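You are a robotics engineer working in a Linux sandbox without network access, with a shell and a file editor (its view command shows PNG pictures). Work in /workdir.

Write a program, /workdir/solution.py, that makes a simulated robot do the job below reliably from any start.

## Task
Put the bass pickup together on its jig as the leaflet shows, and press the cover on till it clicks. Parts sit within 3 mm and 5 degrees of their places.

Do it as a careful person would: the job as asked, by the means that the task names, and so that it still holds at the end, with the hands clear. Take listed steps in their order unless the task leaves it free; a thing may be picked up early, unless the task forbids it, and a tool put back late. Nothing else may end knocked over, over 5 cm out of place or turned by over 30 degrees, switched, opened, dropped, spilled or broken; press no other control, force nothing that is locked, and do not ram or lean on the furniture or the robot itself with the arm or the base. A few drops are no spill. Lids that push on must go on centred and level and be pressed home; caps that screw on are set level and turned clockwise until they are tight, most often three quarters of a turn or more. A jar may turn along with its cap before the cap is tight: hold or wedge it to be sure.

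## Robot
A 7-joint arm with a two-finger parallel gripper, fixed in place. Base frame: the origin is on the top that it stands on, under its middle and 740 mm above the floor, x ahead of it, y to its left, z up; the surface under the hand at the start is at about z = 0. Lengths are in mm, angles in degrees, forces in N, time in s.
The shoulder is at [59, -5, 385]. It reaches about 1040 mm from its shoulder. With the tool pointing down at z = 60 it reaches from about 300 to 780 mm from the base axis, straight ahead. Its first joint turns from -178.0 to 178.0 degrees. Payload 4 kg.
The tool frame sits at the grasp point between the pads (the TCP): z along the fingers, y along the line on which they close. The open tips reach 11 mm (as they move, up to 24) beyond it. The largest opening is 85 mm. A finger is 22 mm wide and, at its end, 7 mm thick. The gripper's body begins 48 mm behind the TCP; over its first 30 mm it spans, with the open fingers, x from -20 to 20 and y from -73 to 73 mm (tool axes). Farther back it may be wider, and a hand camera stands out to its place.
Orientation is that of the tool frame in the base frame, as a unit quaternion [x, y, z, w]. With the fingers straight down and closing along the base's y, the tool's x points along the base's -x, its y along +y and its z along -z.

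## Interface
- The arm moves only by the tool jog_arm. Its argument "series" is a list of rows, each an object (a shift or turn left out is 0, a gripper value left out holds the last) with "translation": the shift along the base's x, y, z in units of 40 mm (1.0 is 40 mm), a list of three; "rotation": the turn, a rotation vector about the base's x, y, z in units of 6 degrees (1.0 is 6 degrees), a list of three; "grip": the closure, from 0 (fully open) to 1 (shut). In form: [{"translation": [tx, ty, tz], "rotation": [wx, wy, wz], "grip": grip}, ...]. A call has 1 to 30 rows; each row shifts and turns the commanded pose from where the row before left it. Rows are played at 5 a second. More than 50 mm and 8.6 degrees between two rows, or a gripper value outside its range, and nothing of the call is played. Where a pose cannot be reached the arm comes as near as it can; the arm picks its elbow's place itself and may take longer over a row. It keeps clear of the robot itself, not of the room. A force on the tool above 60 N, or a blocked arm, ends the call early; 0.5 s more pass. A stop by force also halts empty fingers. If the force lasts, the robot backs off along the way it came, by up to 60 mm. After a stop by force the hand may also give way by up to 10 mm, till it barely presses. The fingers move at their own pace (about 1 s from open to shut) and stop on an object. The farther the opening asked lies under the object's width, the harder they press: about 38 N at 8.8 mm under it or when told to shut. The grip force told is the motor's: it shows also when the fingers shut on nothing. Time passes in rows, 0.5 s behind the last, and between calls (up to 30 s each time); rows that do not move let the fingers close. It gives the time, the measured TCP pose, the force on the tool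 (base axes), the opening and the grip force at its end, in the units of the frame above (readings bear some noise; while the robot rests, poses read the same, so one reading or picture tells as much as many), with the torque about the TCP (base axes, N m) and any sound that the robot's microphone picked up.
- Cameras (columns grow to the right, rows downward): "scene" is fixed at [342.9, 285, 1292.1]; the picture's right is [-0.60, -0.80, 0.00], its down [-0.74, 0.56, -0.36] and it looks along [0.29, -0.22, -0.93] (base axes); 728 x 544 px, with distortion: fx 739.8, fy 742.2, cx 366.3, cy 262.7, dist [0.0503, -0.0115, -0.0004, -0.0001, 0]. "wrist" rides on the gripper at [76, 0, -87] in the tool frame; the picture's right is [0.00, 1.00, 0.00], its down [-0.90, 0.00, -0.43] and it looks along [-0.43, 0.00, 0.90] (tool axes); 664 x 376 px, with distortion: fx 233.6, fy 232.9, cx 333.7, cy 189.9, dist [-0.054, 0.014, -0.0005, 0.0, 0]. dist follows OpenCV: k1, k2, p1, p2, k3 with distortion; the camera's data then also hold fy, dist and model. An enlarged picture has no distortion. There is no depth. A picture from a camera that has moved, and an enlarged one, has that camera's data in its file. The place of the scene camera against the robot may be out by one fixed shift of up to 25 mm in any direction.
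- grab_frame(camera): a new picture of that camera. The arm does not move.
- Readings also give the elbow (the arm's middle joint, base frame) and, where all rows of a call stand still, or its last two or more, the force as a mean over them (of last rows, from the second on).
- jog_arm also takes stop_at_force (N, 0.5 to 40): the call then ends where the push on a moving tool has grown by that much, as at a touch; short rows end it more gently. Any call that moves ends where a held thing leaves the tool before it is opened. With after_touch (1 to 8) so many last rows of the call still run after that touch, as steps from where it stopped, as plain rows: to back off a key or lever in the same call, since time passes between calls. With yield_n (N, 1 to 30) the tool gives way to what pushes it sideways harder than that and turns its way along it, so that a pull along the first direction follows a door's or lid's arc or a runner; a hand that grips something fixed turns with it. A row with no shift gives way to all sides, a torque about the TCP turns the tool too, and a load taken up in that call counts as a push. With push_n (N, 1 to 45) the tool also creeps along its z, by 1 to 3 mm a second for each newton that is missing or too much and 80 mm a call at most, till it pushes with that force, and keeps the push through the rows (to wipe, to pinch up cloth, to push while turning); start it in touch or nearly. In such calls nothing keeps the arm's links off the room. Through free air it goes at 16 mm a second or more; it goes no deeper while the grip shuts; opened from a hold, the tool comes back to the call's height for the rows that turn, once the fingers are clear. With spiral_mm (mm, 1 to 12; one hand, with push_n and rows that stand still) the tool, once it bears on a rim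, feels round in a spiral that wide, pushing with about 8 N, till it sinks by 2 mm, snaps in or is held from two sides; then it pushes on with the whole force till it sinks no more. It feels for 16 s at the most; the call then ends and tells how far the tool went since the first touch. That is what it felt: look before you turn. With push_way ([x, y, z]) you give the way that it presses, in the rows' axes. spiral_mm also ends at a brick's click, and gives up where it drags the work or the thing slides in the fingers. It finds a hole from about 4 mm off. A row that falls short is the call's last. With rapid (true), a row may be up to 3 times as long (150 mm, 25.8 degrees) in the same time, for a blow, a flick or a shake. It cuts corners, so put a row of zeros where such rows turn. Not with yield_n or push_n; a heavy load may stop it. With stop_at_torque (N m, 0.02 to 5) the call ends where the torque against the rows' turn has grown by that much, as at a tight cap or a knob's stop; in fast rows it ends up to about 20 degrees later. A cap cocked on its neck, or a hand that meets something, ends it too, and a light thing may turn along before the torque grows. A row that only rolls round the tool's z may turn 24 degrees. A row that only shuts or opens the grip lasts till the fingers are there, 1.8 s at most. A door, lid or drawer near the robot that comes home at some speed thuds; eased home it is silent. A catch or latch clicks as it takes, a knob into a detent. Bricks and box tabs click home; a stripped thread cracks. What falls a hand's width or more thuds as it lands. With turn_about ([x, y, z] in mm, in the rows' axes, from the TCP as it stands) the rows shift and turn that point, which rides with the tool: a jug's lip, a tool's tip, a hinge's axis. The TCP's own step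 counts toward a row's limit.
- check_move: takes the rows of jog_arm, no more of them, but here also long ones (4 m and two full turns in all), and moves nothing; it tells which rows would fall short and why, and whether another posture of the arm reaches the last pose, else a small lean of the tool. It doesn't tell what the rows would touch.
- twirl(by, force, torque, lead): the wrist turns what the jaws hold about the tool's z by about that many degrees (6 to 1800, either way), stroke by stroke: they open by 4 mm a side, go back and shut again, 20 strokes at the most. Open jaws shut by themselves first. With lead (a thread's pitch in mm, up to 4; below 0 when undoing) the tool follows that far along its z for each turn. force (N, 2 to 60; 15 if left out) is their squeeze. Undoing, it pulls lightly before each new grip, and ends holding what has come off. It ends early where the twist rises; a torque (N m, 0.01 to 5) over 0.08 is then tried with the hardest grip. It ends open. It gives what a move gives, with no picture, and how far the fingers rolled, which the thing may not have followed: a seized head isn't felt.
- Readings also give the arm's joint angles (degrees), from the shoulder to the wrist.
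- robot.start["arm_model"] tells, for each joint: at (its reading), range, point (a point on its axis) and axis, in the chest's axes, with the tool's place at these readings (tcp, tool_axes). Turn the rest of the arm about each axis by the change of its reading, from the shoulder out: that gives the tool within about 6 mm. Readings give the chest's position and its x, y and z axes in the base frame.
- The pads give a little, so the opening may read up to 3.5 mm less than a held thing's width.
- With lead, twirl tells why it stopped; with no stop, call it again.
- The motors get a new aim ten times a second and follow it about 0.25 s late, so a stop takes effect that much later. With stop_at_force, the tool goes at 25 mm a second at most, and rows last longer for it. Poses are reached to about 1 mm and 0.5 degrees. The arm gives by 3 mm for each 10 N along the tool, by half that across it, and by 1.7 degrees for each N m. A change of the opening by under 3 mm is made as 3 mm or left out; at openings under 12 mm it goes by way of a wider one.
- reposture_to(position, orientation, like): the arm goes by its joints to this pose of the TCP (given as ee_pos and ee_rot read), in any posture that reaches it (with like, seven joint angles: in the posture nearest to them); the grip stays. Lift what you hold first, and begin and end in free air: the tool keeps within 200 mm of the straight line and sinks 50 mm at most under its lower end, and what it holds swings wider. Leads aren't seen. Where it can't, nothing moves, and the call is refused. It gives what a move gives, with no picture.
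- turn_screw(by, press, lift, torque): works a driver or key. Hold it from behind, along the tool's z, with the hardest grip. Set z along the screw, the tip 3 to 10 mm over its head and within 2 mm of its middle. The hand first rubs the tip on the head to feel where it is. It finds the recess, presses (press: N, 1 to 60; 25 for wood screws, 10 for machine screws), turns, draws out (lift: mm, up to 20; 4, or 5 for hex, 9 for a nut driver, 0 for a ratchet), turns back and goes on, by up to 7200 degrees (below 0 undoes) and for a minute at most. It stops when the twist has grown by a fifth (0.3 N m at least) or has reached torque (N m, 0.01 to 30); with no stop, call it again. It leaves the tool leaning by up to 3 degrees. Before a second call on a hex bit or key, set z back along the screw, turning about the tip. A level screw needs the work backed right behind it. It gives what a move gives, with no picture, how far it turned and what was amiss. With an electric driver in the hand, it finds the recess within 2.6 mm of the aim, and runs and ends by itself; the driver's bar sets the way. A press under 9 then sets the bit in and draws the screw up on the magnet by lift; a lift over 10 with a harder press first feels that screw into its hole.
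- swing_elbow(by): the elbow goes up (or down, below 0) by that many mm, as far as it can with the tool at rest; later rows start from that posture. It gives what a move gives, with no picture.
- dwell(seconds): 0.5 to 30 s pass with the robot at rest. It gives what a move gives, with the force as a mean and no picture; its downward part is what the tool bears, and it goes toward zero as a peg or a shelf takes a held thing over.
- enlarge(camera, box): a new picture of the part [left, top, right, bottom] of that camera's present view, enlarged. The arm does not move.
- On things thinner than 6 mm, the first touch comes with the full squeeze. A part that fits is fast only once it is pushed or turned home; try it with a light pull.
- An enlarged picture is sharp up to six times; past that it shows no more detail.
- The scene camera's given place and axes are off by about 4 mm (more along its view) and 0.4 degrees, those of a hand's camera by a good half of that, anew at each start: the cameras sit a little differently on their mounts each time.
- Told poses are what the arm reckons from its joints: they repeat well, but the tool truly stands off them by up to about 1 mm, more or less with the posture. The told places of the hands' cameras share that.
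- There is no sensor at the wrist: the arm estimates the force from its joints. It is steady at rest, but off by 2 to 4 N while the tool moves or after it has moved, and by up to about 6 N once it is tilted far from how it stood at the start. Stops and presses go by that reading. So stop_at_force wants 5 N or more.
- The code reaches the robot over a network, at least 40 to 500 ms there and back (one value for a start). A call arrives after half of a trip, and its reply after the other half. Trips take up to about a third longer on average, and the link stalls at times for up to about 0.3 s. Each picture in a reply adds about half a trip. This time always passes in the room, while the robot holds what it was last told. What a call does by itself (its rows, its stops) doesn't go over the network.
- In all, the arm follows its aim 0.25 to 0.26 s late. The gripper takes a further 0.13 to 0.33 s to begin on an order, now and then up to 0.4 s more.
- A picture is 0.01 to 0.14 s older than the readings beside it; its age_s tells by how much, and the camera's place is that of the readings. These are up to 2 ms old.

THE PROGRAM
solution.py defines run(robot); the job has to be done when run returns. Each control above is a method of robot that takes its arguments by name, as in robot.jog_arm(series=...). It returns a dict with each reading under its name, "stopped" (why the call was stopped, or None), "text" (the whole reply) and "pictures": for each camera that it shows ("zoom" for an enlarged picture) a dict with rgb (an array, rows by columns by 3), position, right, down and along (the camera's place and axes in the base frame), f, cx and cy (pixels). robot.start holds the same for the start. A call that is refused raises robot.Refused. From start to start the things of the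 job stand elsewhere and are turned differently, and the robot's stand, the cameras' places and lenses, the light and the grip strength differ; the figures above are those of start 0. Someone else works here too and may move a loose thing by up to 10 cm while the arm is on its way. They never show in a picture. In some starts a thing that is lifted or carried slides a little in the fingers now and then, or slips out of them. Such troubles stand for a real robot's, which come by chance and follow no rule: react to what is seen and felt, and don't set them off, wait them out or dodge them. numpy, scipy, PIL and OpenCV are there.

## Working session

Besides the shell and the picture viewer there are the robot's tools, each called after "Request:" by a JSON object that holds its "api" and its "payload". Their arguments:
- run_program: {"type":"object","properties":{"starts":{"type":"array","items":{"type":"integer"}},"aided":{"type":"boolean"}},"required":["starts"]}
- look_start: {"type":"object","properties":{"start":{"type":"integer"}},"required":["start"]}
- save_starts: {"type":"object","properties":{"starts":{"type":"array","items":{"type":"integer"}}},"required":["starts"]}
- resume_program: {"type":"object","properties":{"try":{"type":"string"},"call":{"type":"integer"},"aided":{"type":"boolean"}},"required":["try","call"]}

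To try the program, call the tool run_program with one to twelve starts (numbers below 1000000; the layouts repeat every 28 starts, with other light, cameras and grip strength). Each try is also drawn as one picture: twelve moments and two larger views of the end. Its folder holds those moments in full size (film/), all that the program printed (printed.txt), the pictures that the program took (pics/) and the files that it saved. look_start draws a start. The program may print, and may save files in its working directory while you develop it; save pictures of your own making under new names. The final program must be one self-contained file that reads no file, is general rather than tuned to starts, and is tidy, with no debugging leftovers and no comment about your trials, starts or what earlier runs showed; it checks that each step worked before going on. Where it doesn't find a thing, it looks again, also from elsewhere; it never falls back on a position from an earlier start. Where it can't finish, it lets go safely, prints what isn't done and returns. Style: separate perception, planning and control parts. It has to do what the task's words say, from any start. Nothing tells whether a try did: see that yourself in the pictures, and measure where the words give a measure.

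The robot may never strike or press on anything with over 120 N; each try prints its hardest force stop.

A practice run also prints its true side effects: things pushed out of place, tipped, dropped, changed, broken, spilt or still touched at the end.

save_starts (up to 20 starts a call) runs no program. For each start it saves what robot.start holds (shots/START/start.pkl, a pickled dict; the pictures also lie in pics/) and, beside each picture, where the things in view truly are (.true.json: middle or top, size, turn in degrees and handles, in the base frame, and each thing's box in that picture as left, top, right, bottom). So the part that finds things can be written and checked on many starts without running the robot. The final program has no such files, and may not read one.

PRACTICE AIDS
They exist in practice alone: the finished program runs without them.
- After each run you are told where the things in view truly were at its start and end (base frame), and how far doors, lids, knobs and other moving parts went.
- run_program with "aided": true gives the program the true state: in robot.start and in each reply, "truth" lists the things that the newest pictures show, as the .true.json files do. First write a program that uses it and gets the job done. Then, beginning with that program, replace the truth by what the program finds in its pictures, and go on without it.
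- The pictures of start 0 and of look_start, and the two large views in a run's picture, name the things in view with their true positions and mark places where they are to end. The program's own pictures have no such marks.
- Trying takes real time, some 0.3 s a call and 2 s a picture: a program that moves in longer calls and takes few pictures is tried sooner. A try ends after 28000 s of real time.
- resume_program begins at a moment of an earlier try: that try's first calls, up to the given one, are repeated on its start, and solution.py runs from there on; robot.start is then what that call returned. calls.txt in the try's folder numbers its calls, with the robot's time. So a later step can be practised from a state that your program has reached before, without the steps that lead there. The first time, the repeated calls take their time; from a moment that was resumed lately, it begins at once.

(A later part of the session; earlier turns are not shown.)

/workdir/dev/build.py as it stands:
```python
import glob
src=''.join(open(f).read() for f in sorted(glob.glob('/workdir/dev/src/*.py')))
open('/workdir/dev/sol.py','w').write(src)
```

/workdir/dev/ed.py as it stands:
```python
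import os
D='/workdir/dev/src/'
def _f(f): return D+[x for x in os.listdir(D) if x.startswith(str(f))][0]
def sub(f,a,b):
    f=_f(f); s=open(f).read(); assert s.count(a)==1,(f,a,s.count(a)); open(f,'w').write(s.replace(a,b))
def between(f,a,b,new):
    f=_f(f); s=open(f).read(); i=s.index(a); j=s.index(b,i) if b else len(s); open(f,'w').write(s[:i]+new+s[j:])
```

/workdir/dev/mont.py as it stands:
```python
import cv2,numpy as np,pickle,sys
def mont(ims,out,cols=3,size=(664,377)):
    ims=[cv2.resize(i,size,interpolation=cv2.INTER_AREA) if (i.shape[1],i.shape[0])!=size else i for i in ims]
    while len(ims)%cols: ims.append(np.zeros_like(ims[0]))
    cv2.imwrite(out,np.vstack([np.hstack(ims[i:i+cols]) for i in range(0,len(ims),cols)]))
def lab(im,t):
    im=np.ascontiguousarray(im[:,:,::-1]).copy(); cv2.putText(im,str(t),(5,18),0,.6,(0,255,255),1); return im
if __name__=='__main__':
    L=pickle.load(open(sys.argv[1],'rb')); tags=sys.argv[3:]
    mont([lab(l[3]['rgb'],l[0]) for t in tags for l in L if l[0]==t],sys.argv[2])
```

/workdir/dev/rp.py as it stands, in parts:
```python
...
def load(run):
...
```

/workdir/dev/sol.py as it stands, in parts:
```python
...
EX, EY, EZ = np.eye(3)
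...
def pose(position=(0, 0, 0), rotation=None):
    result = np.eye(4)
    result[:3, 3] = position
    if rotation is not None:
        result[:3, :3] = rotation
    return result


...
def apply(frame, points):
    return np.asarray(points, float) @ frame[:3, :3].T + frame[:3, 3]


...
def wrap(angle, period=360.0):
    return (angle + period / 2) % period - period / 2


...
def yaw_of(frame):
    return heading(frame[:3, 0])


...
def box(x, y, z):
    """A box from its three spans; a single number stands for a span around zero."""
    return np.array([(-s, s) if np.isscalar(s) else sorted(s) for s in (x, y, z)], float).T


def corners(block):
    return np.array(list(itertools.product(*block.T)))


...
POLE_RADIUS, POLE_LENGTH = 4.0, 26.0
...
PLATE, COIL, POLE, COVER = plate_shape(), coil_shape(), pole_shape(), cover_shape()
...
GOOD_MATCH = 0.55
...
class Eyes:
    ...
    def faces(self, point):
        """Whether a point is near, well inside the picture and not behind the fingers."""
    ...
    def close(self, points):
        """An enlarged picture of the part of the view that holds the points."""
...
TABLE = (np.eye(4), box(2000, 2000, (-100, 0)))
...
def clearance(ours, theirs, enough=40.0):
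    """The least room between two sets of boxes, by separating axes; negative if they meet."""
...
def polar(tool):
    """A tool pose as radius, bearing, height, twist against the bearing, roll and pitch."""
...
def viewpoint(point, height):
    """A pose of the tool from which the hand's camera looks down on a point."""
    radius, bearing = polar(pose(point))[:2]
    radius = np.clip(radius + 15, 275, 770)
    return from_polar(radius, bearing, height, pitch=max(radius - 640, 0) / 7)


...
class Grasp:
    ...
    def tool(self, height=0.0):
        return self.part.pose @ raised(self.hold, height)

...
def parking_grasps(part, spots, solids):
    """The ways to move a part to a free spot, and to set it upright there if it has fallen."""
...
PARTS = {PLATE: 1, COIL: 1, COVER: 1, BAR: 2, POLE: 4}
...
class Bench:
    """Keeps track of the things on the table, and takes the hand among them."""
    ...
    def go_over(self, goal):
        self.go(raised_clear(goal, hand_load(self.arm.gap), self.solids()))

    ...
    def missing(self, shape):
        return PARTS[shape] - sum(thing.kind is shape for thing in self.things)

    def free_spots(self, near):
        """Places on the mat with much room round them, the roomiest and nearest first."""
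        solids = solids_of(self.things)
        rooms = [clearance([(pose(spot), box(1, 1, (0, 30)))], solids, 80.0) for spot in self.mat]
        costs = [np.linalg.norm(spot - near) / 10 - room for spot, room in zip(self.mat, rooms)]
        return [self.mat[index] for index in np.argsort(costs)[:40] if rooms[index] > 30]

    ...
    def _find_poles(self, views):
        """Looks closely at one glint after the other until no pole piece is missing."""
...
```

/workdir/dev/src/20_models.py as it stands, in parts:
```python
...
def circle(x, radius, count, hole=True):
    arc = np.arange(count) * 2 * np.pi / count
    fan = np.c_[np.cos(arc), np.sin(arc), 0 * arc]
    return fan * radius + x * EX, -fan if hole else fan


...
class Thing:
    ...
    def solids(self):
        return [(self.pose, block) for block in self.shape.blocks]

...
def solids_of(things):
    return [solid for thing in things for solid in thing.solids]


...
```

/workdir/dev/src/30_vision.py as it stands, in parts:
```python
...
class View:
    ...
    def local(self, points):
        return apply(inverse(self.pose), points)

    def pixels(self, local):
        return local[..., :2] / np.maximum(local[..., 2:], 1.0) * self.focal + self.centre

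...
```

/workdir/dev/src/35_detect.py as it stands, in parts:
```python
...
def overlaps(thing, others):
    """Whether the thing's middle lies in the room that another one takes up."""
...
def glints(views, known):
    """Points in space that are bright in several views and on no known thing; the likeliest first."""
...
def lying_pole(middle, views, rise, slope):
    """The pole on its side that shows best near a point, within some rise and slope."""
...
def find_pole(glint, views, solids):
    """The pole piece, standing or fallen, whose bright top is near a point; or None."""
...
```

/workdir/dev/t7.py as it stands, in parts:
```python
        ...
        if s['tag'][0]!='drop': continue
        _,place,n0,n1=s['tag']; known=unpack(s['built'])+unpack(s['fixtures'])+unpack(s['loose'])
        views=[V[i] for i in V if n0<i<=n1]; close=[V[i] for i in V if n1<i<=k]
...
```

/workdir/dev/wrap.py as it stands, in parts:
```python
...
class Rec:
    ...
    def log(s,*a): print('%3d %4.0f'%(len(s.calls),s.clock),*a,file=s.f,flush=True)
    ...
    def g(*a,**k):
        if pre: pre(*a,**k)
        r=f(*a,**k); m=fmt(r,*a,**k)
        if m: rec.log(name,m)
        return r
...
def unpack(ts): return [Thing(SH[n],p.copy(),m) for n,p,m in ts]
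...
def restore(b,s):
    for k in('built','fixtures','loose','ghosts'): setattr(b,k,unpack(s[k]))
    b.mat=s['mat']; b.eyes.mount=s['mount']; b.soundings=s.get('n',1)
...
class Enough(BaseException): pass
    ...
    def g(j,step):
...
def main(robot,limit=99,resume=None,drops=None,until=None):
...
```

```bash
cd /workdir; python3 - <<'E'
import sys; sys.path.insert(0,'/workdir/dev')
from ed import sub, between
between(70,'    def _find_poles(self','    def screens','''    def _find_poles(self, views):
        """Looks closely at one glint after the other until no pole piece is missing."""
        def new(top, apart):
            return all(np.linalg.norm(top - thing.top) > apart
                       for thing in self.things + self.ghosts if thing.kind is POLE)

        hints = (glint for glint in glints(views, self.things)
                 if 200 < polar(pose(glint))[0] < 820 and new(glint, 13))
        for glint in itertools.islice(hints, 12):
            if not self.eyes.faces(glint):
                self.go_over(viewpoint(glint, 170))
            view = self.eyes.close(glint + corners(box(22, 22, (-POLE_LENGTH, 4))))
            pole = find_pole(glint, [view], solids_of(self.things))
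            if pole and pole.match > GOOD_MATCH and new(pole.top, 8):
                self.loose.append(pole)
            else:
                self.ghosts.append(pole or Thing(POLE, pose(glint - POLE_LENGTH * EZ)))
            if not self.missing(POLE):
                return

''')
sub(70,'''            if not any(self.missing(shape) for shape in PARTS):
                return

''','''            if not any(self.missing(shape) for shape in PARTS):
                return
        faint = [thing for thing in self.ghosts if thing.match and not overlaps(thing, self.things)]
        self.loose += sorted(faint, key=lambda thing: -thing.match)[:self.missing(POLE)]

''')
E
python3 dev/build.py; cat > solution.py <<'E'
import sys; sys.path.insert(0,'/workdir/dev')
import wrap
def run(robot): wrap.main(robot, limit=9, resume=('025_start5',188), drops={'pole piece 1':[0.62],'pole piece 2':[0.5],'pole piece 3':[0.85],'pole piece 4':[0.75]}, until=8)
E
```

```text
(no output)
```

Request:
{"api": "resume_program", "payload": {"try": "025_start5", "call": 188, "aided": true}}

```text
start 5: the program ran to its end; ended at 1267 s after 638 calls; force stops 0; side effects: none; picture: runs/030_start5/film.png
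truly, at the start (base frame, mm): pickup base plate middle [400.0, -419.0, 9.0], turned 54.0 degrees; ferrite bar middle [491.0, -486.0, 18.0], turned 136.0 degrees; ferrite bar middle [519.0, -457.0, 18.0], turned 136.0 degrees; pole piece middle [295.0, -399.0, 13.0], turned 143.0 degrees; pole piece middle [168.0, -214.0, 13.0], turned -28.0 degrees; pole piece middle [461.0, -347.0, 13.0], turned 126.0 degrees; pole piece middle [124.0, -239.0, 13.0], turned 160.0 degrees; wound coil middle [326.0, -330.0, 7.0], turned -43.0 degrees; pickup cover middle [25.0, -280.0, 12.0], turned -46.0 degrees; drilled block middle [240.0, -205.0, 7.0], turned 135.0 degrees; leaflet middle [163.0, -607.0, 133.0], turned 144.0 degrees; parts rest middle [480.0, -496.0, 8.0], turned 136.0 degrees
truly, at the end (base frame, mm): pickup base plate middle [251.0, -449.0, 29.0], turned 135.0 degrees; ferrite bar middle [260.0, -442.0, 26.0], turned 135.0 degrees; pole piece middle [272.0, -470.0, 35.0], turned -152.0 degrees; pole piece middle [258.0, -456.0, 35.0], turned -11.0 degrees; pole piece middle [300.0, -343.0, 4.0], turned 35.0 degrees; pole piece middle [387.0, -374.0, 4.0], turned -139.0 degrees; wound coil middle [251.0, -450.0, 37.0], turned -45.0 degrees; pickup cover middle [25.0, -280.0, 12.0], turned -46.0 degrees; drilled block middle [240.0, -205.0, 7.0], turned 135.0 degrees; parts rest middle [480.0, -496.0, 8.0], turned 136.0 degrees; leaflet middle [163.0, -607.0, 133.0], turned 144.0 degrees
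pole piece 1: DROPPED
pole piece 2: DROPPED
Stopped: pole piece 3 failed again and again. Not done: pole piece 3, pole piece 4.
```

```bash
cd /workdir; cut -c1-175 runs/030_start5/log.txt | grep -v -E "look_at_hold|inspect| shut " | head -90
```

```text
  1    0 ===== pole piece 1
  2    0 choose pole piece grip 0 end 225 cost 0.0 open 26 polar [532. -41.  38.  -4.   0.   0.]
  8  324 look_again pole piece [ 460.9 -347.2    0.3] y-0 t0.0 m0.89 | e[-0.1 -0.2  0.3] y54 t0 [0.0, 26.0] mv 1.4
 17  336 feel 0.1 off [ 0.3 -0.1] F [0.7, -1.8, 0.5]
 24  346 PRINT pole piece 1: DROPPED
 39  364 search [ 313. -454.   63.] -> pole piece [ 295.7 -399.9    0. ] y-0 t0.0 m0.80 | e[ 0.7 -0.9  0. ] y37 t0 [0.0, 26.0]; fallen pole piece [ 337.2 -433.3    0. ] y56 t0
 40  364 choose pole piece grip 0 end 285 cost 0.1 open 26 polar [464. -59.  39. -46.   0.  -0.]
 46  380 look_again pole piece [ 295.7 -400.     0. ] y-0 t0.0 m0.79 | e[ 0.7 -1.   0. ] y37 t0 [0.0, 26.0] mv 0.0
 52  388 feel -0.2 off [0.4 0.1] F [0.1, -2.1, 0.5]
 65  407 lower 0.0 at [-0.01  0.11  7.94] r[-0.   0.1 -0.1]
 76  423 check True pla[20, 37] bar[22, 30] pie[22, 48] coi[30, 44]
 76  423 ===== pole piece 2
 77  423 choose pole piece grip 0 end 255 cost 1.1 open 26 polar [250. -75.  39.  -0.   0.  -5.]
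 83  438 look_again pole piece [ 124.1 -239.7   -0.2] y-0 t0.0 m0.82 | e[ 0.1 -0.7 -0.2] y20 t0 [0.0, 26.0] mv 0.6
 89  447 feel 0.1 off [ 0.  -0.2] F [-0.5, -1.3, 0.7]
 96  458 PRINT pole piece 2: DROPPED
111  475 search [ 198. -376.   60.] -> fallen pole piece [ 168.4 -352.5    0. ] y-5 t0.0 m0.76 | e[ 1.4 -0.5  0. ] y-86 t90 [-1.0, 9.0]
112  475 choose pole piece grip 0 end 240 cost 1.1 open 26 polar [243. -63.  39.   3.   0.  -5.]
118  492 look_again pole piece [ 167.8 -215.    -0.3] y-0 t0.0 m0.74 | e[-0.2 -1.  -0.3] y28 t0 [0.0, 26.0] mv 0.8
127  504 feel -0.1 off [-1.   0.4] F [0.2, -0.6, 0.7]
137  519 lower 0.0 at [ 0.19 -0.31  8.27] r[-0.1 -0.   0.1]
148  535 check True pla[20, 37] bar[22, 30] bar[22, 30] pie[22, 48] pie[22, 48] coi[30, 44]
148  535 ===== pole piece 3
149  535 choose fallen pole piece grip 1 end None cost 2.7 open 24 polar [514. -57.  25. -67.   0.   0.]
156  550 look_again fallen pole piece [ 338.2 -432.6    0. ] y51 t0.0 m0.54 | e[ 0.2 -0.6  0. ] y87 t90 [-1.0, 10.0] mv 1.1
162  559 feel 0.7 off [0.1 1. ] F [-0.1, 0.0, -0.1]
170  574 feel 5.0 off [0.5 0.1] F [-1.0, -0.5, 3.2]
170  574 park [480. -51.  25.  -0.   0.  -0.]
185  592 search [ 365. -371.    4.] -> fallen pole piece [ 367.1 -372.2    0. ] y-44 t0.0 m0.62 | e[ 2.1 -2.2  0. ] y-83 t90 [-2.0, 10.0]
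186  592 choose fallen pole piece grip 1 end None cost 3.5 open 24 polar [366. -74.  25.  70.   0.   0.]
193  611 look_again fallen pole piece [ 167.6 -353.3    0. ] y-4 t0.0 m0.67 | e[ 0.6 -1.3  0. ] y-85 t90 [-1.0, 9.0] mv 1.2
199  620 feel 0.2 off [-0.8 -0. ] F [0.8, -0.7, 0.0]
208  637 feel 4.8 off [ 0.6 -0.2] F [-0.3, -1.8, 1.2]
208  637 park [411. -39.  24.  -0.  -0.   0.]
223  655 search [ 388. -263.    4.] -> fallen pole piece [ 389.2 -263.4    0. ] y-39 t0.0 m0.65 | e[ 2.2 -2.4  0. ] y90 t90 [-1.0, 9.0]
224  655 choose fallen pole piece grip 1 end None cost 2.3 open 24 polar [483. -50.  25.   7.   0.   0.]
230  667 look_again GONE fallen pole piece [ 367.1 -372.2    0. ] y-44 t0.0 m0.62 | e[-76.9 -60.2   0. ] y-83 t90 [-1.0, 9.0]
240  679 search [ 367. -372.    4.] -> fallen pole piece [ 447.4 -313.6    0. ] y-45 t0.0 m0.63 | e[ 3.4 -1.6  0. ] y-84 t90 [-1.0, 9.0]
241  679 choose fallen pole piece grip 1 end None cost 2.3 open 24 polar [422. -39.  25.  -1.   0.   0.]
247  693 look_again fallen pole piece [ 388.7 -262.6    0. ] y-35 t0.0 m0.59 | e[ 1.7 -1.6  0. ] y-86 t90 [-1.0, 9.0] mv 0.9
253  702 feel 0.1 off [-0.6 -0.2] F [-0.3, -0.9, 1.4]
261  714 feel 5.1 off [0.2 0.3] F [-0.1, -1.0, 2.5]
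261  714 park [420. -47.  25.  -0.   0.   0.]
276  732 search [ 348. -305.    4.] -> fallen pole piece [ 447.4 -313.6    0. ] y-45 t0.0 m0.63 | e[ 3.4 -1.6  0. ] y-84 t90 [-1.0, 9.0]; fallen pole piece [ 349.6 -305.3    0
277  732 choose fallen pole piece grip 1 end None cost 2.3 open 24 polar [498. -39.  25.  -6.   0.   0.]
283  745 look_again fallen pole piece [ 445.8 -312.8    0. ] y-43 t0.0 m0.59 | e[ 1.8 -0.8  0. ] y-82 t90 [-1.0, 9.0] mv 1.8
289  754 feel 0.2 off [0.2 0.3] F [-2.8, -1.1, 3.1]
297  766 feel 4.8 off [-0.1  0.3] F [-0.9, -1.0, -0.1]
297  766 park [450. -39.  24.  -0.  -0.   0.]
312  784 search [ 411. -281.    4.] -> fallen pole piece [ 349.6 -305.3    0. ] y-40 t0.0 m0.65 | e[ 2.6 -1.3  0. ] y-83 t90 [-1.0, 9.0]; fallen pole piece [ 411.  -279.8    0
313  784 choose fallen pole piece grip 1 end None cost 2.3 open 24 polar [421. -47.  25.   6.   0.   0.]
319  796 look_again fallen pole piece [ 348.9 -305.     0. ] y-40 t0.0 m0.61 | e[ 1.9 -1.   0. ] y-83 t90 [-1.0, 9.0] mv 0.8
328  808 feel 0.5 off [-0.3  0.6] F [-0.2, -0.8, 0.7]
336  820 feel 4.9 off [ 0.1 -0.3] F [0.0, -1.7, 0.4]
336  820 park [480. -51.  24.   0.   0.   0.]
379  897 survey mat 172 jig(251,-449,0 t0 m0.82) base(251,-450,20 t0 m0.00) ferr(259,-443,22 t0 m0.00) ferr(242,-459,22 t0 m0.00) coil(251,-450,30 t0 m0.00) pole(271,-470,22 t
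379  897 search [ 364. -372.    4.] -> fallen pole piece [ 412.1 -280.1    0. ] y-32 t0.0 m0.65 | e[ 3.1 -1.1  0. ] y-83 t90 [-1.0, 9.0]; fallen pole piece [ 365.2 -371.2    0
380  897 choose fallen pole piece grip 1 end None cost 2.3 open 24 polar [450. -39.  25.   7.   0.   0.]
386  908 look_again fallen pole piece [ 410.4 -279.9    0. ] y-34 t0.0 m0.61 | e[ 1.4 -0.9  0. ] y-85 t90 [-1.0, 9.0] mv 1.7
392  917 feel 0.1 off [ 0.3 -0. ] F [-1.4, -2.7, 2.6]
400  928 feel 5.2 off [-0.5  0.4] F [-0.1, 0.2, 2.5]
400  928 park [400. -49.  25.  -0.  -0.   0.]
415  946 search [ 322. -301.    4.] -> fallen pole piece [ 365.2 -371.2    0. ] y-45 t0.0 m0.68 | e[ 2.2 -2.2  0. ] y-85 t90 [-1.0, 9.0]; fallen pole piece [ 324.1 -301.7    0
416  946 choose fallen pole piece grip 1 end None cost 2.3 open 24 polar [481. -51.  25.   5.   0.   0.]
422  960 look_again fallen pole piece [ 364.3 -370.5    0. ] y-43 t0.0 m0.57 | e[ 1.3 -1.5  0. ] y-83 t90 [-1.0, 9.0] mv 1.2
428  968 feel 0.2 off [0.  0.5] F [-1.0, -2.1, 3.2]
436  980 feel 5.1 off [-0.6  0.6] F [-0.3, -1.5, 1.4]
436  980 park [499. -52.  25.   0.   0.   0.]
451  998 search [ 368. -393.    4.] -> fallen pole piece [ 324.1 -301.7    0. ] y-43 t0.0 m0.63 | e[ 2.1 -1.7  0. ] y-84 t90 [-1.0, 9.0]; fallen pole piece [ 370.9 -391.2    0
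452  998 choose fallen pole piece grip 1 end None cost 2.3 open 24 polar [401. -49.  25.   6.   0.   0.]
458 1012 look_again fallen pole piece [ 323.2 -301.     0. ] y-41 t0.0 m0.59 | e[ 1.2 -1.   0. ] y-82 t90 [-1.0, 9.0] mv 1.2
464 1020 feel 0.3 off [0.1 0.1] F [0.4, -2.5, 2.1]
472 1032 feel 5.0 off [ 0.9 -0.7] F [0.6, -0.4, 2.0]
472 1032 park [421. -55.  25.  -0.   0.  -0.]
487 1050 search [ 302. -344.    4.] -> fallen pole piece [ 370.9 -391.2    0. ] y-45 t0.0 m0.66 | e[ 1.9 -1.2  0. ] y-83 t90 [-1.0, 9.0]; fallen pole piece [ 303.4 -344.4    0
488 1050 choose fallen pole piece grip 1 end None cost 2.3 open 24 polar [500. -52.  25.   6.   0.   0.]
494 1062 look_again fallen pole piece [ 370.2 -390.8    0. ] y-46 t0.0 m0.61 | e[ 1.2 -0.8  0. ] y-84 t90 [-1.0, 9.0] mv 0.9
500 1071 feel 0.3 off [-0.3  0.1] F [-0.9, -2.1, 0.9]
508 1082 feel 5.1 off [-0.4  0.3] F [-0.7, -1.2, 1.7]
508 1082 park [499. -49.  25.  -0.  -0.   0.]
523 1101 search [ 388. -377.    4.] -> fallen pole piece [ 303.4 -344.4    0. ] y-48 t0.0 m0.64 | e[ 2.4 -2.4  0. ] y-83 t90 [-1.0, 9.0]; fallen pole piece [ 389.2 -376.9    0
524 1101 choose fallen pole piece grip 1 end None cost 2.3 open 24 polar [422. -55.  25.   7.   0.   0.]
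530 1115 look_again fallen pole piece [ 302.4 -343.7    0. ] y-47 t0.0 m0.60 | e[ 1.4 -1.7  0. ] y-82 t90 [-1.0, 9.0] mv 1.3
539 1127 feel 0.2 off [0.5 0. ] F [-0.7, -3.2, 2.2]
547 1138 feel 4.6 off [0.1 0.3] F [-1.1, -1.8, 1.3]
547 1138 park [420. -55.  24.  -0.   0.   0.]
562 1156 search [ 301. -344.    4.] -> fallen pole piece [ 389.2 -376.9    0. ] y-43 t0.0 m0.67 | e[ 2.2 -1.9  0. ] y-84 t90 [-1.0, 9.0]; fallen pole piece [ 302.3 -344.5    0
563 1156 choose fallen pole piece grip 1 end None cost 2.3 open 24 polar [500. -49.  25.   6.   0.   0.]
569 1170 look_again fallen pole piece [ 388.6 -376.5    0. ] y-42 t0.0 m0.60 | e[ 1.6 -1.5  0. ] y-83 t90 [-1.0, 9.0] mv 0.7
575 1179 feel 0.1 off [0.3 0. ] F [-1.7, -2.2, 1.7]
```

```bash
cd /workdir; python3 - <<'E'
import sys; sys.path.insert(0,'/workdir/dev')
from ed import sub, between
sub(35,'np.array([-9, -4.5, 0, 4.5, 9])[:, None]','np.linspace(-11, 11, 5)[:, None]')
sub(35,'''        streak = (middles + 3.0 * lit)[:, None] + along
        line, tip = middles[:, None] + along, 16.5 * axes[:, None] + np.linspace(-2, 2, 5)[:, None] * side
        points = np.concatenate([streak - 1.2 * side, streak + 1.2 * side, line - 6 * side, line + 6 * side,
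                                 middles[:, None] - tip, middles[:, None] + tip], axis=1)
''','''        crest, line = (middles + 3.6 * lit)[:, None], middles[:, None] + along
        tip = 14.5 * axes[:, None] + np.linspace(-1.5, 1.5, 5)[:, None] * side
        points = np.concatenate([crest + along - 1.2 * side, crest + along + 1.2 * side,
                                 line - 5.2 * side, line + 5.2 * side, crest - tip, crest + tip], axis=1)
''')
sub(20,'''    return [box(PAD_HALF_WIDTH, (side * gap / 2, side * (gap / 2 + PAD_THICKNESS)),
                (tip - PAD_LENGTH, tip)) for side in (-1, 1)]''','''    return [box(PAD_HALF_WIDTH - inset, (side * gap / 2, side * (gap / 2 + PAD_THICKNESS)),
                (tip - PAD_LENGTH, tip - PAD_CORNER + inset)) for side in (-1, 1) for inset in (0, PAD_CORNER)]''')
sub(20,'PAD_HALF_WIDTH, PAD_THICKNESS, PAD_LENGTH = 11.0, 6.6, 37.6','PAD_HALF_WIDTH, PAD_THICKNESS, PAD_LENGTH, PAD_CORNER = 11.0, 6.6, 37.6, 3.0')
sub(50,'min(PAD_HALF_WIDTH - 3,','min(PAD_HALF_WIDTH - PAD_CORNER,')
sub(70,'if pole and pole.match > GOOD_MATCH and new','if pole and pole.match > CLEAR_STREAK and new')
sub(35,'CLEAR_STREAK = 0.4','FAINT_STREAK, CLEAR_STREAK = 0.3, 0.45')
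sub(35,'pole.match < CLEAR_STREAK + 0.15 and','pole.match < CLEAR_STREAK + 0.1 and')
sub(35,'return pole if pole.match > CLEAR_STREAK else None','return pole if pole.match > FAINT_STREAK else None')
E
cat > dev/t10.py <<'E'
import sys; sys.path.insert(0,'/workdir/dev')
from rp import *
V,T,calls=load('030'); S=pickle.load(open('runs/030_start5/states.pkl','rb')); s=S[148]; known=unpack(s['built'])+unpack(s['fixtures'])
import re
for l in open('runs/030_start5/log.txt'):
    m=re.match(r' *(\d+) +\d+ look_again fallen pole piece \[(.*?)\]',l)
    if not m: continue
    k=int(m[1]); p=np.array(m[2].split(),float); views=[V[i] for i in V if k-6<i<=k]
    t=min((t for t in views[-1].truth if t['name']=='pole piece'),key=lambda t:np.linalg.norm(p-t['centre']))
    r=find_pole(p+8*EZ,views,solids_of(known)); print(k,'m%.2f'%r.match,((r.middle-t['centre'])@r.pose[:3,:3]).round(1),round(wrap(yaw_of(r.pose)-t['yaw']-90,180)),end=' ; ')
b=Bench(None,views[0].eyes); restore(b,s); b.loose=[r]
t0=time.time(); print([(GRIPS[r.shape].index(g.grip),round(g.cost,1),polar(g.tool()).round()) for g in parking_grasps(r,b.free_spots(r.middle),b.solids(r))][:4],time.time()-t0)
E
python3 dev/t10.py; python3 dev/t7.py | cut -d'|' -f2;  python3 dev/t8.py f | grep -o -E "T?\[[^]]*\][fp]0\.[0-9]*" | sed 's/\[.*\]//' | sort | tr '\n' ' '
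```

```text
156 m0.53 [-0.2 -0.8  0. ] -5 ; 193 m0.70 [ 0.6 -1.1  0. ] 5 ; 247 m0.59 [ 2.5 -0.1  0. ] 3 ; 283 m0.58 [1.9 1.2 0. ] 2 ; 319 m0.59 [2.2 0.6 0. ] 3 ; 386 m0.60 [1.8 0.5 0. ] 3 ; 422 m0.56 [ 2.1 -0.   0. ] 3 ; 458 m0.58 [1.8 0.3 0. ] 3 ; 494 m0.59 [1.5 0.2 0. ] 5 ; 530 m0.59 [ 2.4 -0.2  0. ] 5 ; 569 m0.57 [ 2.3 -0.2  0. ] 4 ; 605 m0.58 [ 2.2 -0.3  0. ] 5 ; [(0, np.float64(2.7), array([432., -55.,  26.,   5.,   0., -30.])), (0, np.float64(3.2), array([431., -55.,  26.,   5.,   0., -27.])), (0, np.float64(3.4), array([434., -55.,  25.,   5.,  -0., -34.])), (1, np.float64(2.3), array([420., -55.,  25.,   5.,   0.,   0.]))] 0.7326161861419678
 pole m0.83 t0 e[ 0.5 -0.5  0.7] true tilt 0 0.1s
 fall m0.72 t0 e[-0.  -1.4  0. ] true tilt 90 0.2s
 pole m0.78 t0 e[ 0.4 -0.4  0.2] true tilt 0 0.1s
 pole m0.83 t0 e[-0.1 -0.6  0.7] true tilt 0 0.1s
 fall m0.86 t0 e[-0.  -0.2  0. ] true tilt 90 0.2s
 fall m0.81 t0 e[-0.6 -0.4  0. ] true tilt 90 0.2s
 fall m0.85 t24 e[-2.3 -4.  -2.2] true tilt 90 0.1s
 pole m0.79 t0 e[-1.3 -0.5  0.3] true tilt 0 0.1s
 fall m0.78 t0 e[ 0.9 -1.5  0. ] true tilt 90 0.2s
 fall m0.51 t0 e[0.6 0.9 0. ] true tilt 90 0.2s
 fall m0.45 t0 e[-6.7  2.7  0. ] true tilt 90 0.2s
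 fall m0.88 t0 e[ 1.  -0.2 -0.2] true tilt 90 0.2s
Tf0.70 Tf0.72 Tf0.73 Tf0.84 Tf0.86 Tf0.87 Tf0.90 Tf0.91 Tp0.72 Tp0.75 Tp0.76 f0.31 f0.37 f0.72 f0.72 f0.72 f0.87 
```

```bash
cd /workdir; cat > dev/t11.py <<'E'
import sys; sys.path.insert(0,'/workdir/dev')
from rp import *
ims=[]
for run,k,p,st in (('030',319,(349,-305,8),148),('028',114,(608,-194,8),114)):
    V,T,calls=load(run); S=pickle.load(open(glob.glob(f'runs/{run}*')[0]+'/states.pkl','rb')); s=S[st]; known=unpack(s['built'])+unpack(s['fixtures'])
    views=[V[i] for i in V if k-6<i<=k]; r=lying_pole(np.array(p)-4*EZ,views,0,0); print(r.match,r.middle)
    for v in views:
        im=np.clip(v.rgb,0,255).astype(np.uint8).copy(); a=np.linspace(0,6.28,30)
        for e in (-13,13):
            for q in v.pixels(v.local(apply(r.pose,np.c_[0*a+e,4*np.cos(a),4+4*np.sin(a)]))): cv2.circle(im,tuple(int(c) for c in q),1,(255,0,255),-1)
        c=v.pixels(v.local(r.middle)).astype(int); ims.append(lab(cv2.resize(im[max(c[1]-140,0):,max(c[0]-160,0):][:280,:320],(480,420)),run))
mont(ims,'/workdir/v/a.png',cols=3)
E
python3 dev/t11.py; cat dev/mont.py
```

```text
0.58494854 [ 349.   -305.11    4.  ]
0.5138769 [ 606.71 -196.18    4.  ]
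import cv2,numpy as np,pickle,sys
def mont(ims,out,cols=3,size=(664,377)):
    ims=[cv2.resize(i,size,interpolation=cv2.INTER_AREA) if (i.shape[1],i.shape[0])!=size else i for i in ims]
    while len(ims)%cols: ims.append(np.zeros_like(ims[0]))
    cv2.imwrite(out,np.vstack([np.hstack(ims[i:i+cols]) for i in range(0,len(ims),cols)]))
def lab(im,t):
    im=np.ascontiguousarray(im[:,:,::-1]).copy(); cv2.putText(im,str(t),(5,18),0,.6,(0,255,255),1); return im
if __name__=='__main__':
    L=pickle.load(open(sys.argv[1],'rb')); tags=sys.argv[3:]
    mont([lab(l[3]['rgb'],l[0]) for t in tags for l in L if l[0]==t],sys.argv[2])
```

View /workdir/v/a.png

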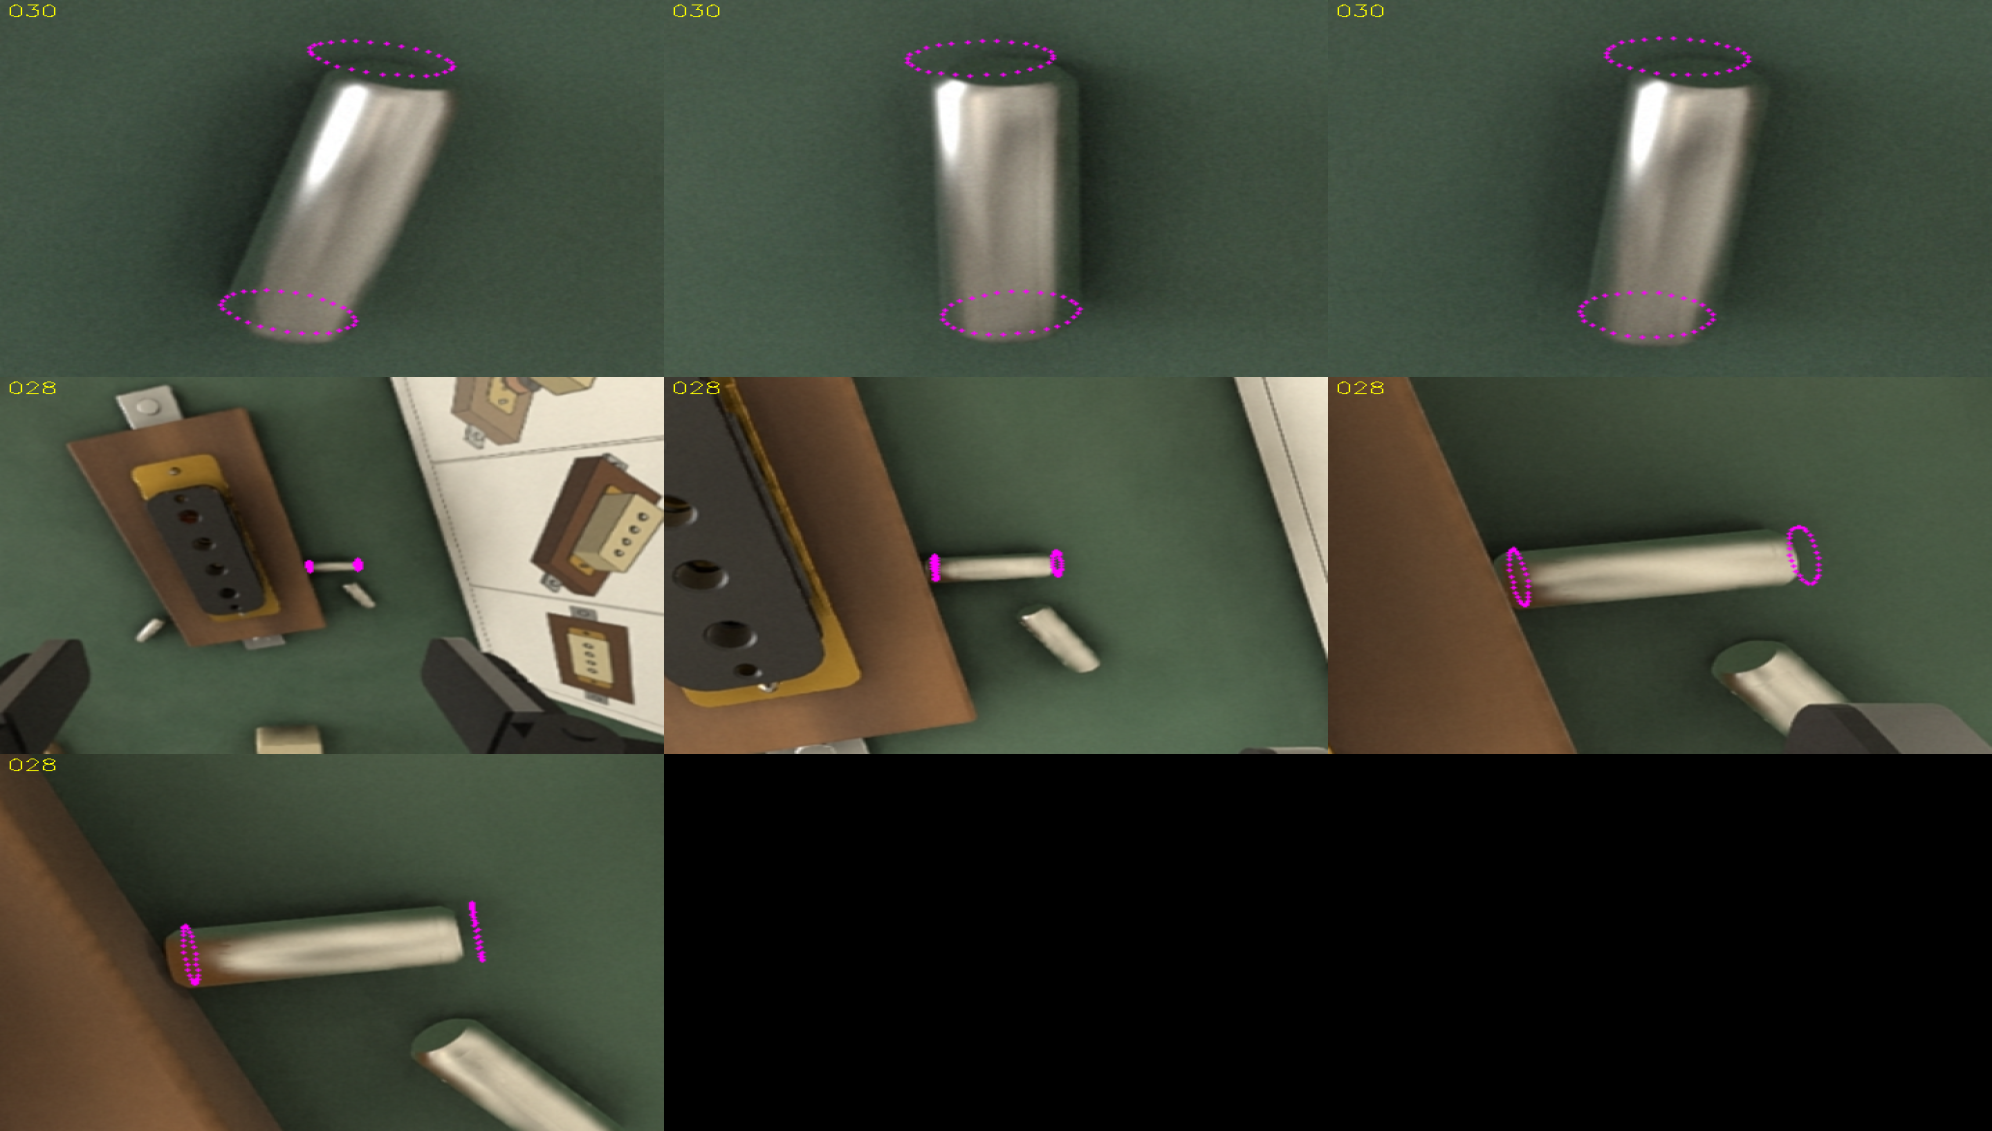

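```bash
cd /workdir; python3 - <<'E'
import sys; sys.path.insert(0,'/workdir/dev')
from ed import sub, between
sub(35,'np.linspace(-11, 11, 5)[:, None]','np.linspace(-10, 10, 5)[:, None]')
sub(35,'''    flat = lying_pole(np.append(glint[:2], level + POLE_RADIUS), views, 0.0, 0.0)
    leaning = lying_pole(glint - POLE_RADIUS * EZ, views, 9.0, 60.0) if len(views) > 1 else flat
    pole = leaning if leaning.match > 1.3 * flat.match else flat
''','''    pole = lying_pole(np.append(glint[:2], level + POLE_RADIUS), views, 0.0, 0.0)
    if len(views) > 1:
        leaning = lying_pole(glint - POLE_RADIUS * EZ, views, 9.0, 60.0)
        if leaning.match > 1.3 * pole.match and abs(clearance(leaning.solids, solids + [TABLE])) < 3:
            pole = leaning
''')
E
python3 dev/t7.py | cut -d'|' -f2 | grep fall; cat > solution.py <<'E'
import sys; sys.path.insert(0,'/workdir/dev')
import wrap
def run(robot): wrap.main(robot, limit=7, resume=('025_start2',193), drops={'pole piece 1':[0.55],'pole piece 2':[0.6],'pole piece 3':[0.7],'pole piece 4':[0.65]}, until=8)
E
```

```text
 fall m0.71 t0 e[-0.  -1.5  0. ] true tilt 90 0.2s
 fall m0.86 t0 e[ 0.1 -0.2  0. ] true tilt 90 0.2s
 fall m0.83 t0 e[-0.5 -0.8  0. ] true tilt 90 0.3s
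 fall m0.79 t0 e[-1.4 -3.1  0. ] true tilt 90 0.2s
 fall m0.81 t0 e[ 0.9 -1.5  0. ] true tilt 90 0.3s
 fall m0.58 t0 e[0.6 0.9 0. ] true tilt 90 0.3s
 fall m0.53 t0 e[-7.  2.  0.] true tilt 90 0.3s
 fall m0.92 t0 e[ 1.  -0.2 -0.2] true tilt 90 0.3s
```

Request:
{"api": "resume_program", "payload": {"try": "025_start2", "call": 193, "aided": true}}

```text
start 2: the program ran to its end; ended at 1691 s after 827 calls; force stops 0; side effects: none; picture: runs/031_start2/film.png
truly, at the start (base frame, mm): pickup base plate middle [688.0, 2.0, 9.0], turned 128.0 degrees; ferrite bar middle [835.0, 26.0, 18.0], turned -174.0 degrees; ferrite bar middle [831.0, 66.0, 18.0], turned -174.0 degrees; pole piece middle [393.0, 28.0, 13.0], turned -28.0 degrees; pole piece middle [556.0, 66.0, 13.0], turned -69.0 degrees; pole piece middle [509.0, -192.0, 13.0], turned -126.0 degrees; pole piece middle [421.0, -208.0, 13.0], turned 153.0 degrees; wound coil middle [584.0, -36.0, 7.0], turned 167.0 degrees; pickup cover middle [383.0, -119.0, 12.0], turned 170.0 degrees; leaflet middle [684.0, -345.0, 133.0], turned -174.0 degrees; drilled block middle [482.0, 58.0, 7.0], turned 173.0 degrees
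truly, at the end (base frame, mm): pickup base plate middle [645.0, -140.0, 29.0], turned -180.0 degrees; ferrite bar middle [646.0, -129.0, 26.0], turned 180.0 degrees; pole piece middle [617.0, -141.0, 35.0], turned -36.0 degrees; pole piece middle [655.0, -140.0, 35.0], turned 80.0 degrees; pole piece middle [629.0, 26.0, 4.0], turned 92.0 degrees; pole piece middle [636.0, -141.0, 35.0], turned -167.0 degrees; wound coil middle [646.0, -141.0, 37.0], turned 180.0 degrees; pickup cover middle [383.0, -119.0, 12.0], turned 170.0 degrees; drilled block middle [482.0, 58.0, 7.0], turned 173.0 degrees; parts rest middle [837.0, 11.0, 8.0], turned -174.0 degrees; leaflet middle [684.0, -345.0, 133.0], turned -174.0 degrees
pole piece 1: DROPPED
pole piece 2: DROPPED
pole piece 3: DROPPED
Stopped: pole piece 4 failed again and again. Not done: pole piece 4.
```

```bash
cd /workdir; cut -c1-165 runs/031_start2/log.txt | grep -v -E "look_at_hold|inspect| shut | lower " | head -90
```

```text
  1    0 ===== pole piece 1
  2    0 choose pole piece grip 0 end 30 cost 0.0 open 26 polar [416. -30.  38.   0.  -0.  -0.]
  8  352 look_again pole piece [ 419.6 -208.4    0.4] y0 t0.0 m0.89 | e[-1.4 -0.4  0.4] y27 t0 [0.0, 26.0] mv 0.9
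 14  362 feel 0.5 off [-0.4  0.2] F [1.1, -0.1, 1.3]
 21  373 PRINT pole piece 1: DROPPED
 38  401 search [ 564. -170.   60.] -> pole piece [ 507.8 -192.2   -0. ] y-0 t0.0 m0.73 | e[-1.2 -0.2 -0. ] y-54 t0 [0.0, 26.0]; pole piece [ 540.4 -178.7    0. ] y-
 39  401 choose pole piece grip 0 end 0 cost 0.0 open 26 polar [333.   5.  38.  -5.   0.  -0.]
 45  417 look_again pole piece [392.1  27.5   0.5] y-0 t0.0 m0.88 | e[-0.9 -0.5  0.5] y28 t0 [0.0, 26.0] mv 0.7
 51  427 feel -0.3 off [-0.1 -0.4] F [-0.9, 0.7, 1.1]
 72  461 check True pla[20, 37] bar[22, 30] bar[22, 30] pie[22, 48] coi[30, 44]
 72  461 ===== pole piece 2
 73  461 choose pole piece grip 0 end 30 cost 0.0 open 26 polar [487. -23.  38.  -7.   0.  -0.]
 79  474 look_again pole piece [ 507.4 -192.2   -0.4] y0 t0.0 m0.88 | e[-1.6 -0.2 -0.4] y-54 t0 [0.0, 26.0] mv 0.6
 88  488 feel -0.2 off [-0.2  0.2] F [-1.2, 1.1, 1.2]
 95  499 PRINT pole piece 2: DROPPED
106  516 check False pla[20, 37] bar[22, 30] bar[22, 30] pie[22, 48] coi[30, 44]
116  530 search [ 620. -150.   77.] -> pole piece [ 540.4 -178.7    0. ] y-0 t0.0 m0.95 | e[-1.6 -0.7  0. ] y-5 t0 [0.0, 26.0]; fallen pole piece [ 588.4 -177.    20
117  530 choose pole piece grip 0 end 0 cost 0.0 open 26 polar [513. -20.  38.  20.  -0.  -0.]
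123  546 look_again pole piece [ 540.8 -178.     0.3] y-0 t0.0 m0.88 | e[-1.2 -0.   0.3] y-5 t0 [0.0, 26.0] mv 0.8
129  556 feel -0.5 off [0.3 0.1] F [0.1, -0.1, 0.2]
153  592 check True pla[20, 37] bar[22, 30] bar[22, 30] pie[22, 48] pie[22, 48] coi[30, 44]
153  592 ===== pole piece 3
154  592 choose pole piece grip 0 end 0 cost 0.5 open 26 polar [499.   7.  38.  -7.   0.  -0.]
160  605 look_again pole piece [554.9  65.    0.3] y0 t0.0 m0.91 | e[-1.1 -1.   0.3] y69 t0 [0.0, 26.0] mv 0.6
166  615 feel -0.0 off [-0.2  0.2] F [-0.9, -1.4, 1.2]
173  627 PRINT pole piece 3: DROPPED
184  644 check False pla[20, 37] bar[22, 30] bar[22, 30] pie[22, 48] pie[22, 48] coi[30, 44]
194  657 search [ 645. -106.   64.] -> fallen pole piece [ 588.4 -177.    20. ] y84 t0.0 m1.00 | e[-0.6 -0.   0. ] y-84 t91 [19.0, 29.0]; fallen pole piece [629.5 -7
195  657 choose fallen pole piece grip 1 end None cost 3.0 open 24 polar [557. -19.  45. -78.   0.   0.]
201  676 look_again fallen pole piece [ 588.1 -178.8   20.1] y85 t0.0 m1.04 | e[-0.9 -1.8  0.1] y-83 t91 [19.0, 29.0] mv 1.8
210  690 feel -0.1 off [ 0.3 -0.2] F [-0.1, 0.0, 2.2]
219  708 feel 4.8 off [0.2 0.1] F [0.2, 1.6, 1.3]
219  708 park [570.   3.  24.  -1.  -0.   0.]
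234  728 search [630.  26.   4.] -> fallen pole piece [629.5 -73.4   0. ] y-62 t0.0 m0.75 | e[-1.5 -1.4  0. ] y-89 t90 [-1.0, 9.0]; fallen pole piece [629.   25.6   
235  728 choose fallen pole piece grip 0 end None cost 5.3 open 24 polar [567.  -6.  26. 124.   0. -30.]
242  748 look_again fallen pole piece [627.3 -66.3   1.5] y-61 t11.4 m0.56 | e[-3.3  5.1  1.4] y-88 t90 [-1.0, 9.0] mv 7.6
243  748 choose fallen pole piece grip 0 end None cost 3.7 open 24 polar [567.  -6.  29. 125.  -0. -19.]
249  759 look_again fallen pole piece [629.4 -69.3   0. ] y-63 t0.0 m0.49 | e[-1.6  2.7  0. ] y90 t90 [-1.0, 9.0] mv 3.9
250  759 choose fallen pole piece grip 0 end None cost 5.2 open 24 polar [567.  -6.  26. 123.   0. -30.]
256  770 look_again fallen pole piece [627.5 -66.5   1.2] y-60 t11.0 m0.57 | e[-3.1  4.8  1.1] y-87 t90 [-1.0, 9.0] mv 3.5
257  770 choose fallen pole piece grip 0 end None cost 3.9 open 24 polar [567.  -6.  29. 126.   0. -19.]
263  780 look_again fallen pole piece [628.7 -69.9   0. ] y-59 t0.0 m0.48 | e[-2.3  2.1  0. ] y-86 t90 [-1.0, 9.0] mv 3.8
275  798 feel 2.0 off [ 0.8 -0.2] F [-0.9, -0.4, 5.5]
285  824 feel 9.0 off [0.8 0.2] F [2.2, 0.3, 4.1]
285  824 park [421.  -2.  28. -94.   1.  60.]
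303  854 search [479. -40.  17.] -> pole piece [478.1 -39.7  -0. ] y0 t0.0 m0.78 | e[-1.9 -0.7 -0. ] y-74 t0 [0.0, 26.0]
304  854 choose pole piece grip 0 end 0 cost 0.0 open 26 polar [420.  -5.  38.   5.   0.  -0.]
310  869 look_again pole piece [478.7 -39.9   0.7] y-0 t0.0 m0.88 | e[-1.2 -0.9  0.7] y-74 t0 [0.0, 26.0] mv 1.0
316  878 feel -0.0 off [-0.3 -0.4] F [0.2, -0.4, 0.1]
343  919 check True pla[20, 37] bar[22, 30] pie[22, 48] pie[22, 48] pie[22, 48] coi[30, 44]
343  919 ===== pole piece 4
345  922 choose fallen pole piece grip 1 end None cost 2.3 open 24 polar [570.   3.  25.  -0.   0.   0.]
352  935 look_again fallen pole piece [629.5  26.2   0. ] y3 t0.0 m0.70 | e[0.5 0.2 0. ] y-89 t90 [-1.0, 9.0] mv 0.8
361  948 feel -0.4 off [-0.3 -0. ] F [-0.8, -0.8, 1.4]
369  960 feel 4.6 off [ 0.3 -0.6] F [-0.8, 0.2, 1.5]
369  960 park [570.   3.  24.   0.  -0.   0.]
386  986 search [630.  25.   4.] -> fallen pole piece [628.9  24.6   0. ] y2 t0.0 m0.73 | e[-0.1 -0.4  0. ] y89 t90 [-1.0, 9.0]
387  986 choose fallen pole piece grip 1 end None cost 2.3 open 24 polar [569.   2.  25.  -1.   0.   0.]
394 1002 look_again fallen pole piece [629.8  25.4   0. ] y5 t0.0 m0.69 | e[0.8 0.4 0. ] y-88 t90 [-1.0, 9.0] mv 1.1
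400 1012 feel -0.1 off [ 0.  -0.2] F [-1.2, 0.3, 1.8]
408 1024 feel 4.7 off [-0.8  0.5] F [-0.4, 0.5, 1.6]
408 1024 park [569.   3.  24.   0.  -0.   0.]
425 1048 search [629.  26.   4.] -> fallen pole piece [628.2  25.7   0. ] y2 t0.0 m0.73 | e[ 0.2 -1.3  0. ] y89 t90 [-1.0, 9.0]
427 1053 choose fallen pole piece grip 1 end None cost 2.3 open 24 polar [569.   3.  25.  -1.   0.   0.]
433 1064 look_again fallen pole piece [628.8  26.7   0. ] y4 t0.0 m0.69 | e[ 0.8 -0.3  0. ] y-89 t90 [-1.0, 9.0] mv 1.2
439 1074 feel -0.3 off [ 0.4 -0.2] F [-1.0, 0.4, 1.9]
447 1086 feel 4.5 off [0.3 0.4] F [-2.0, 0.8, 1.6]
447 1086 park [570.   3.  24.  -0.   0.  -0.]
464 1110 search [630.  26.   4.] -> fallen pole piece [628.3  25.8   0. ] y2 t0.0 m0.72 | e[ 0.3 -0.2  0. ] y89 t90 [-1.0, 9.0]
465 1110 choose fallen pole piece grip 1 end None cost 2.3 open 24 polar [569.   3.  25.  -0.   0.   0.]
472 1126 look_again fallen pole piece [629.1  26.3   0. ] y3 t0.0 m0.69 | e[1.1 0.3 0. ] y-90 t90 [-1.0, 9.0] mv 1.0
478 1136 feel -0.3 off [0.2 0.1] F [-0.4, -0.4, 0.8]
486 1149 feel 4.6 off [-0.  -0.9] F [-0.3, 0.1, 0.7]
486 1149 park [570.   2.  24.  -0.  -0.   0.]
503 1173 search [629.  25.   4.] -> fallen pole piece [628.3  24.6   0. ] y2 t0.0 m0.73 | e[ 0.3 -0.4  0. ] y90 t90 [-1.0, 9.0]
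505 1178 choose fallen pole piece grip 1 end None cost 2.3 open 24 polar [569.   2.  25.  -1.   0.   0.]
511 1189 look_again fallen pole piece [628.7  25.2   0. ] y3 t0.0 m0.68 | e[0.7 0.2 0. ] y-89 t90 [-1.0, 9.0] mv 0.7
517 1199 feel 0.6 off [-0.5  0.1] F [-0.9, 1.0, 3.0]
525 1211 feel 4.8 off [-0.1  0.9] F [-0.7, 0.4, 1.0]
525 1211 park [570.   3.  25.  -0.  -0.  -0.]
542 1236 search [629.  26.   4.] -> fallen pole piece [628.7  25.9   0. ] y1 t0.0 m0.73 | e[-0.3 -1.1  0. ] y89 t90 [-1.0, 9.0]
543 1236 choose fallen pole piece grip 1 end None cost 2.3 open 24 polar [569.   3.  25.  -1.   0.   0.]
550 1252 look_again fallen pole piece [628.9  27.    0. ] y4 t0.0 m0.69 | e[-0.1 -0.   0. ] y-88 t90 [-1.0, 9.0] mv 1.1
556 1262 feel -0.2 off [ 0.3 -0.3] F [0.1, -0.4, -0.3]
564 1274 feel 4.8 off [ 0.5 -0.5] F [-1.7, -0.4, 2.5]
564 1274 park [571.   3.  24.   0.   0.   0.]
581 1298 search [630.  25.   4.] -> fallen pole piece [629.6  24.9   0. ] y2 t0.0 m0.73 | e[-0.4 -1.1  0. ] y89 t90 [-1.0, 9.0]
583 1304 choose fallen pole piece grip 1 end None cost 2.3 open 24 polar [570.   3.  25.  -1.   0.   0.]
589 1314 look_again fallen pole piece [630.1  25.8   0. ] y5 t0.0 m0.70 | e[ 0.1 -0.2  0. ] y-88 t90 [-1.0, 9.0] mv 1.0
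601 1332 feel 0.3 off [-0.6 -0.2] F [0.0, -0.3, 1.3]
```

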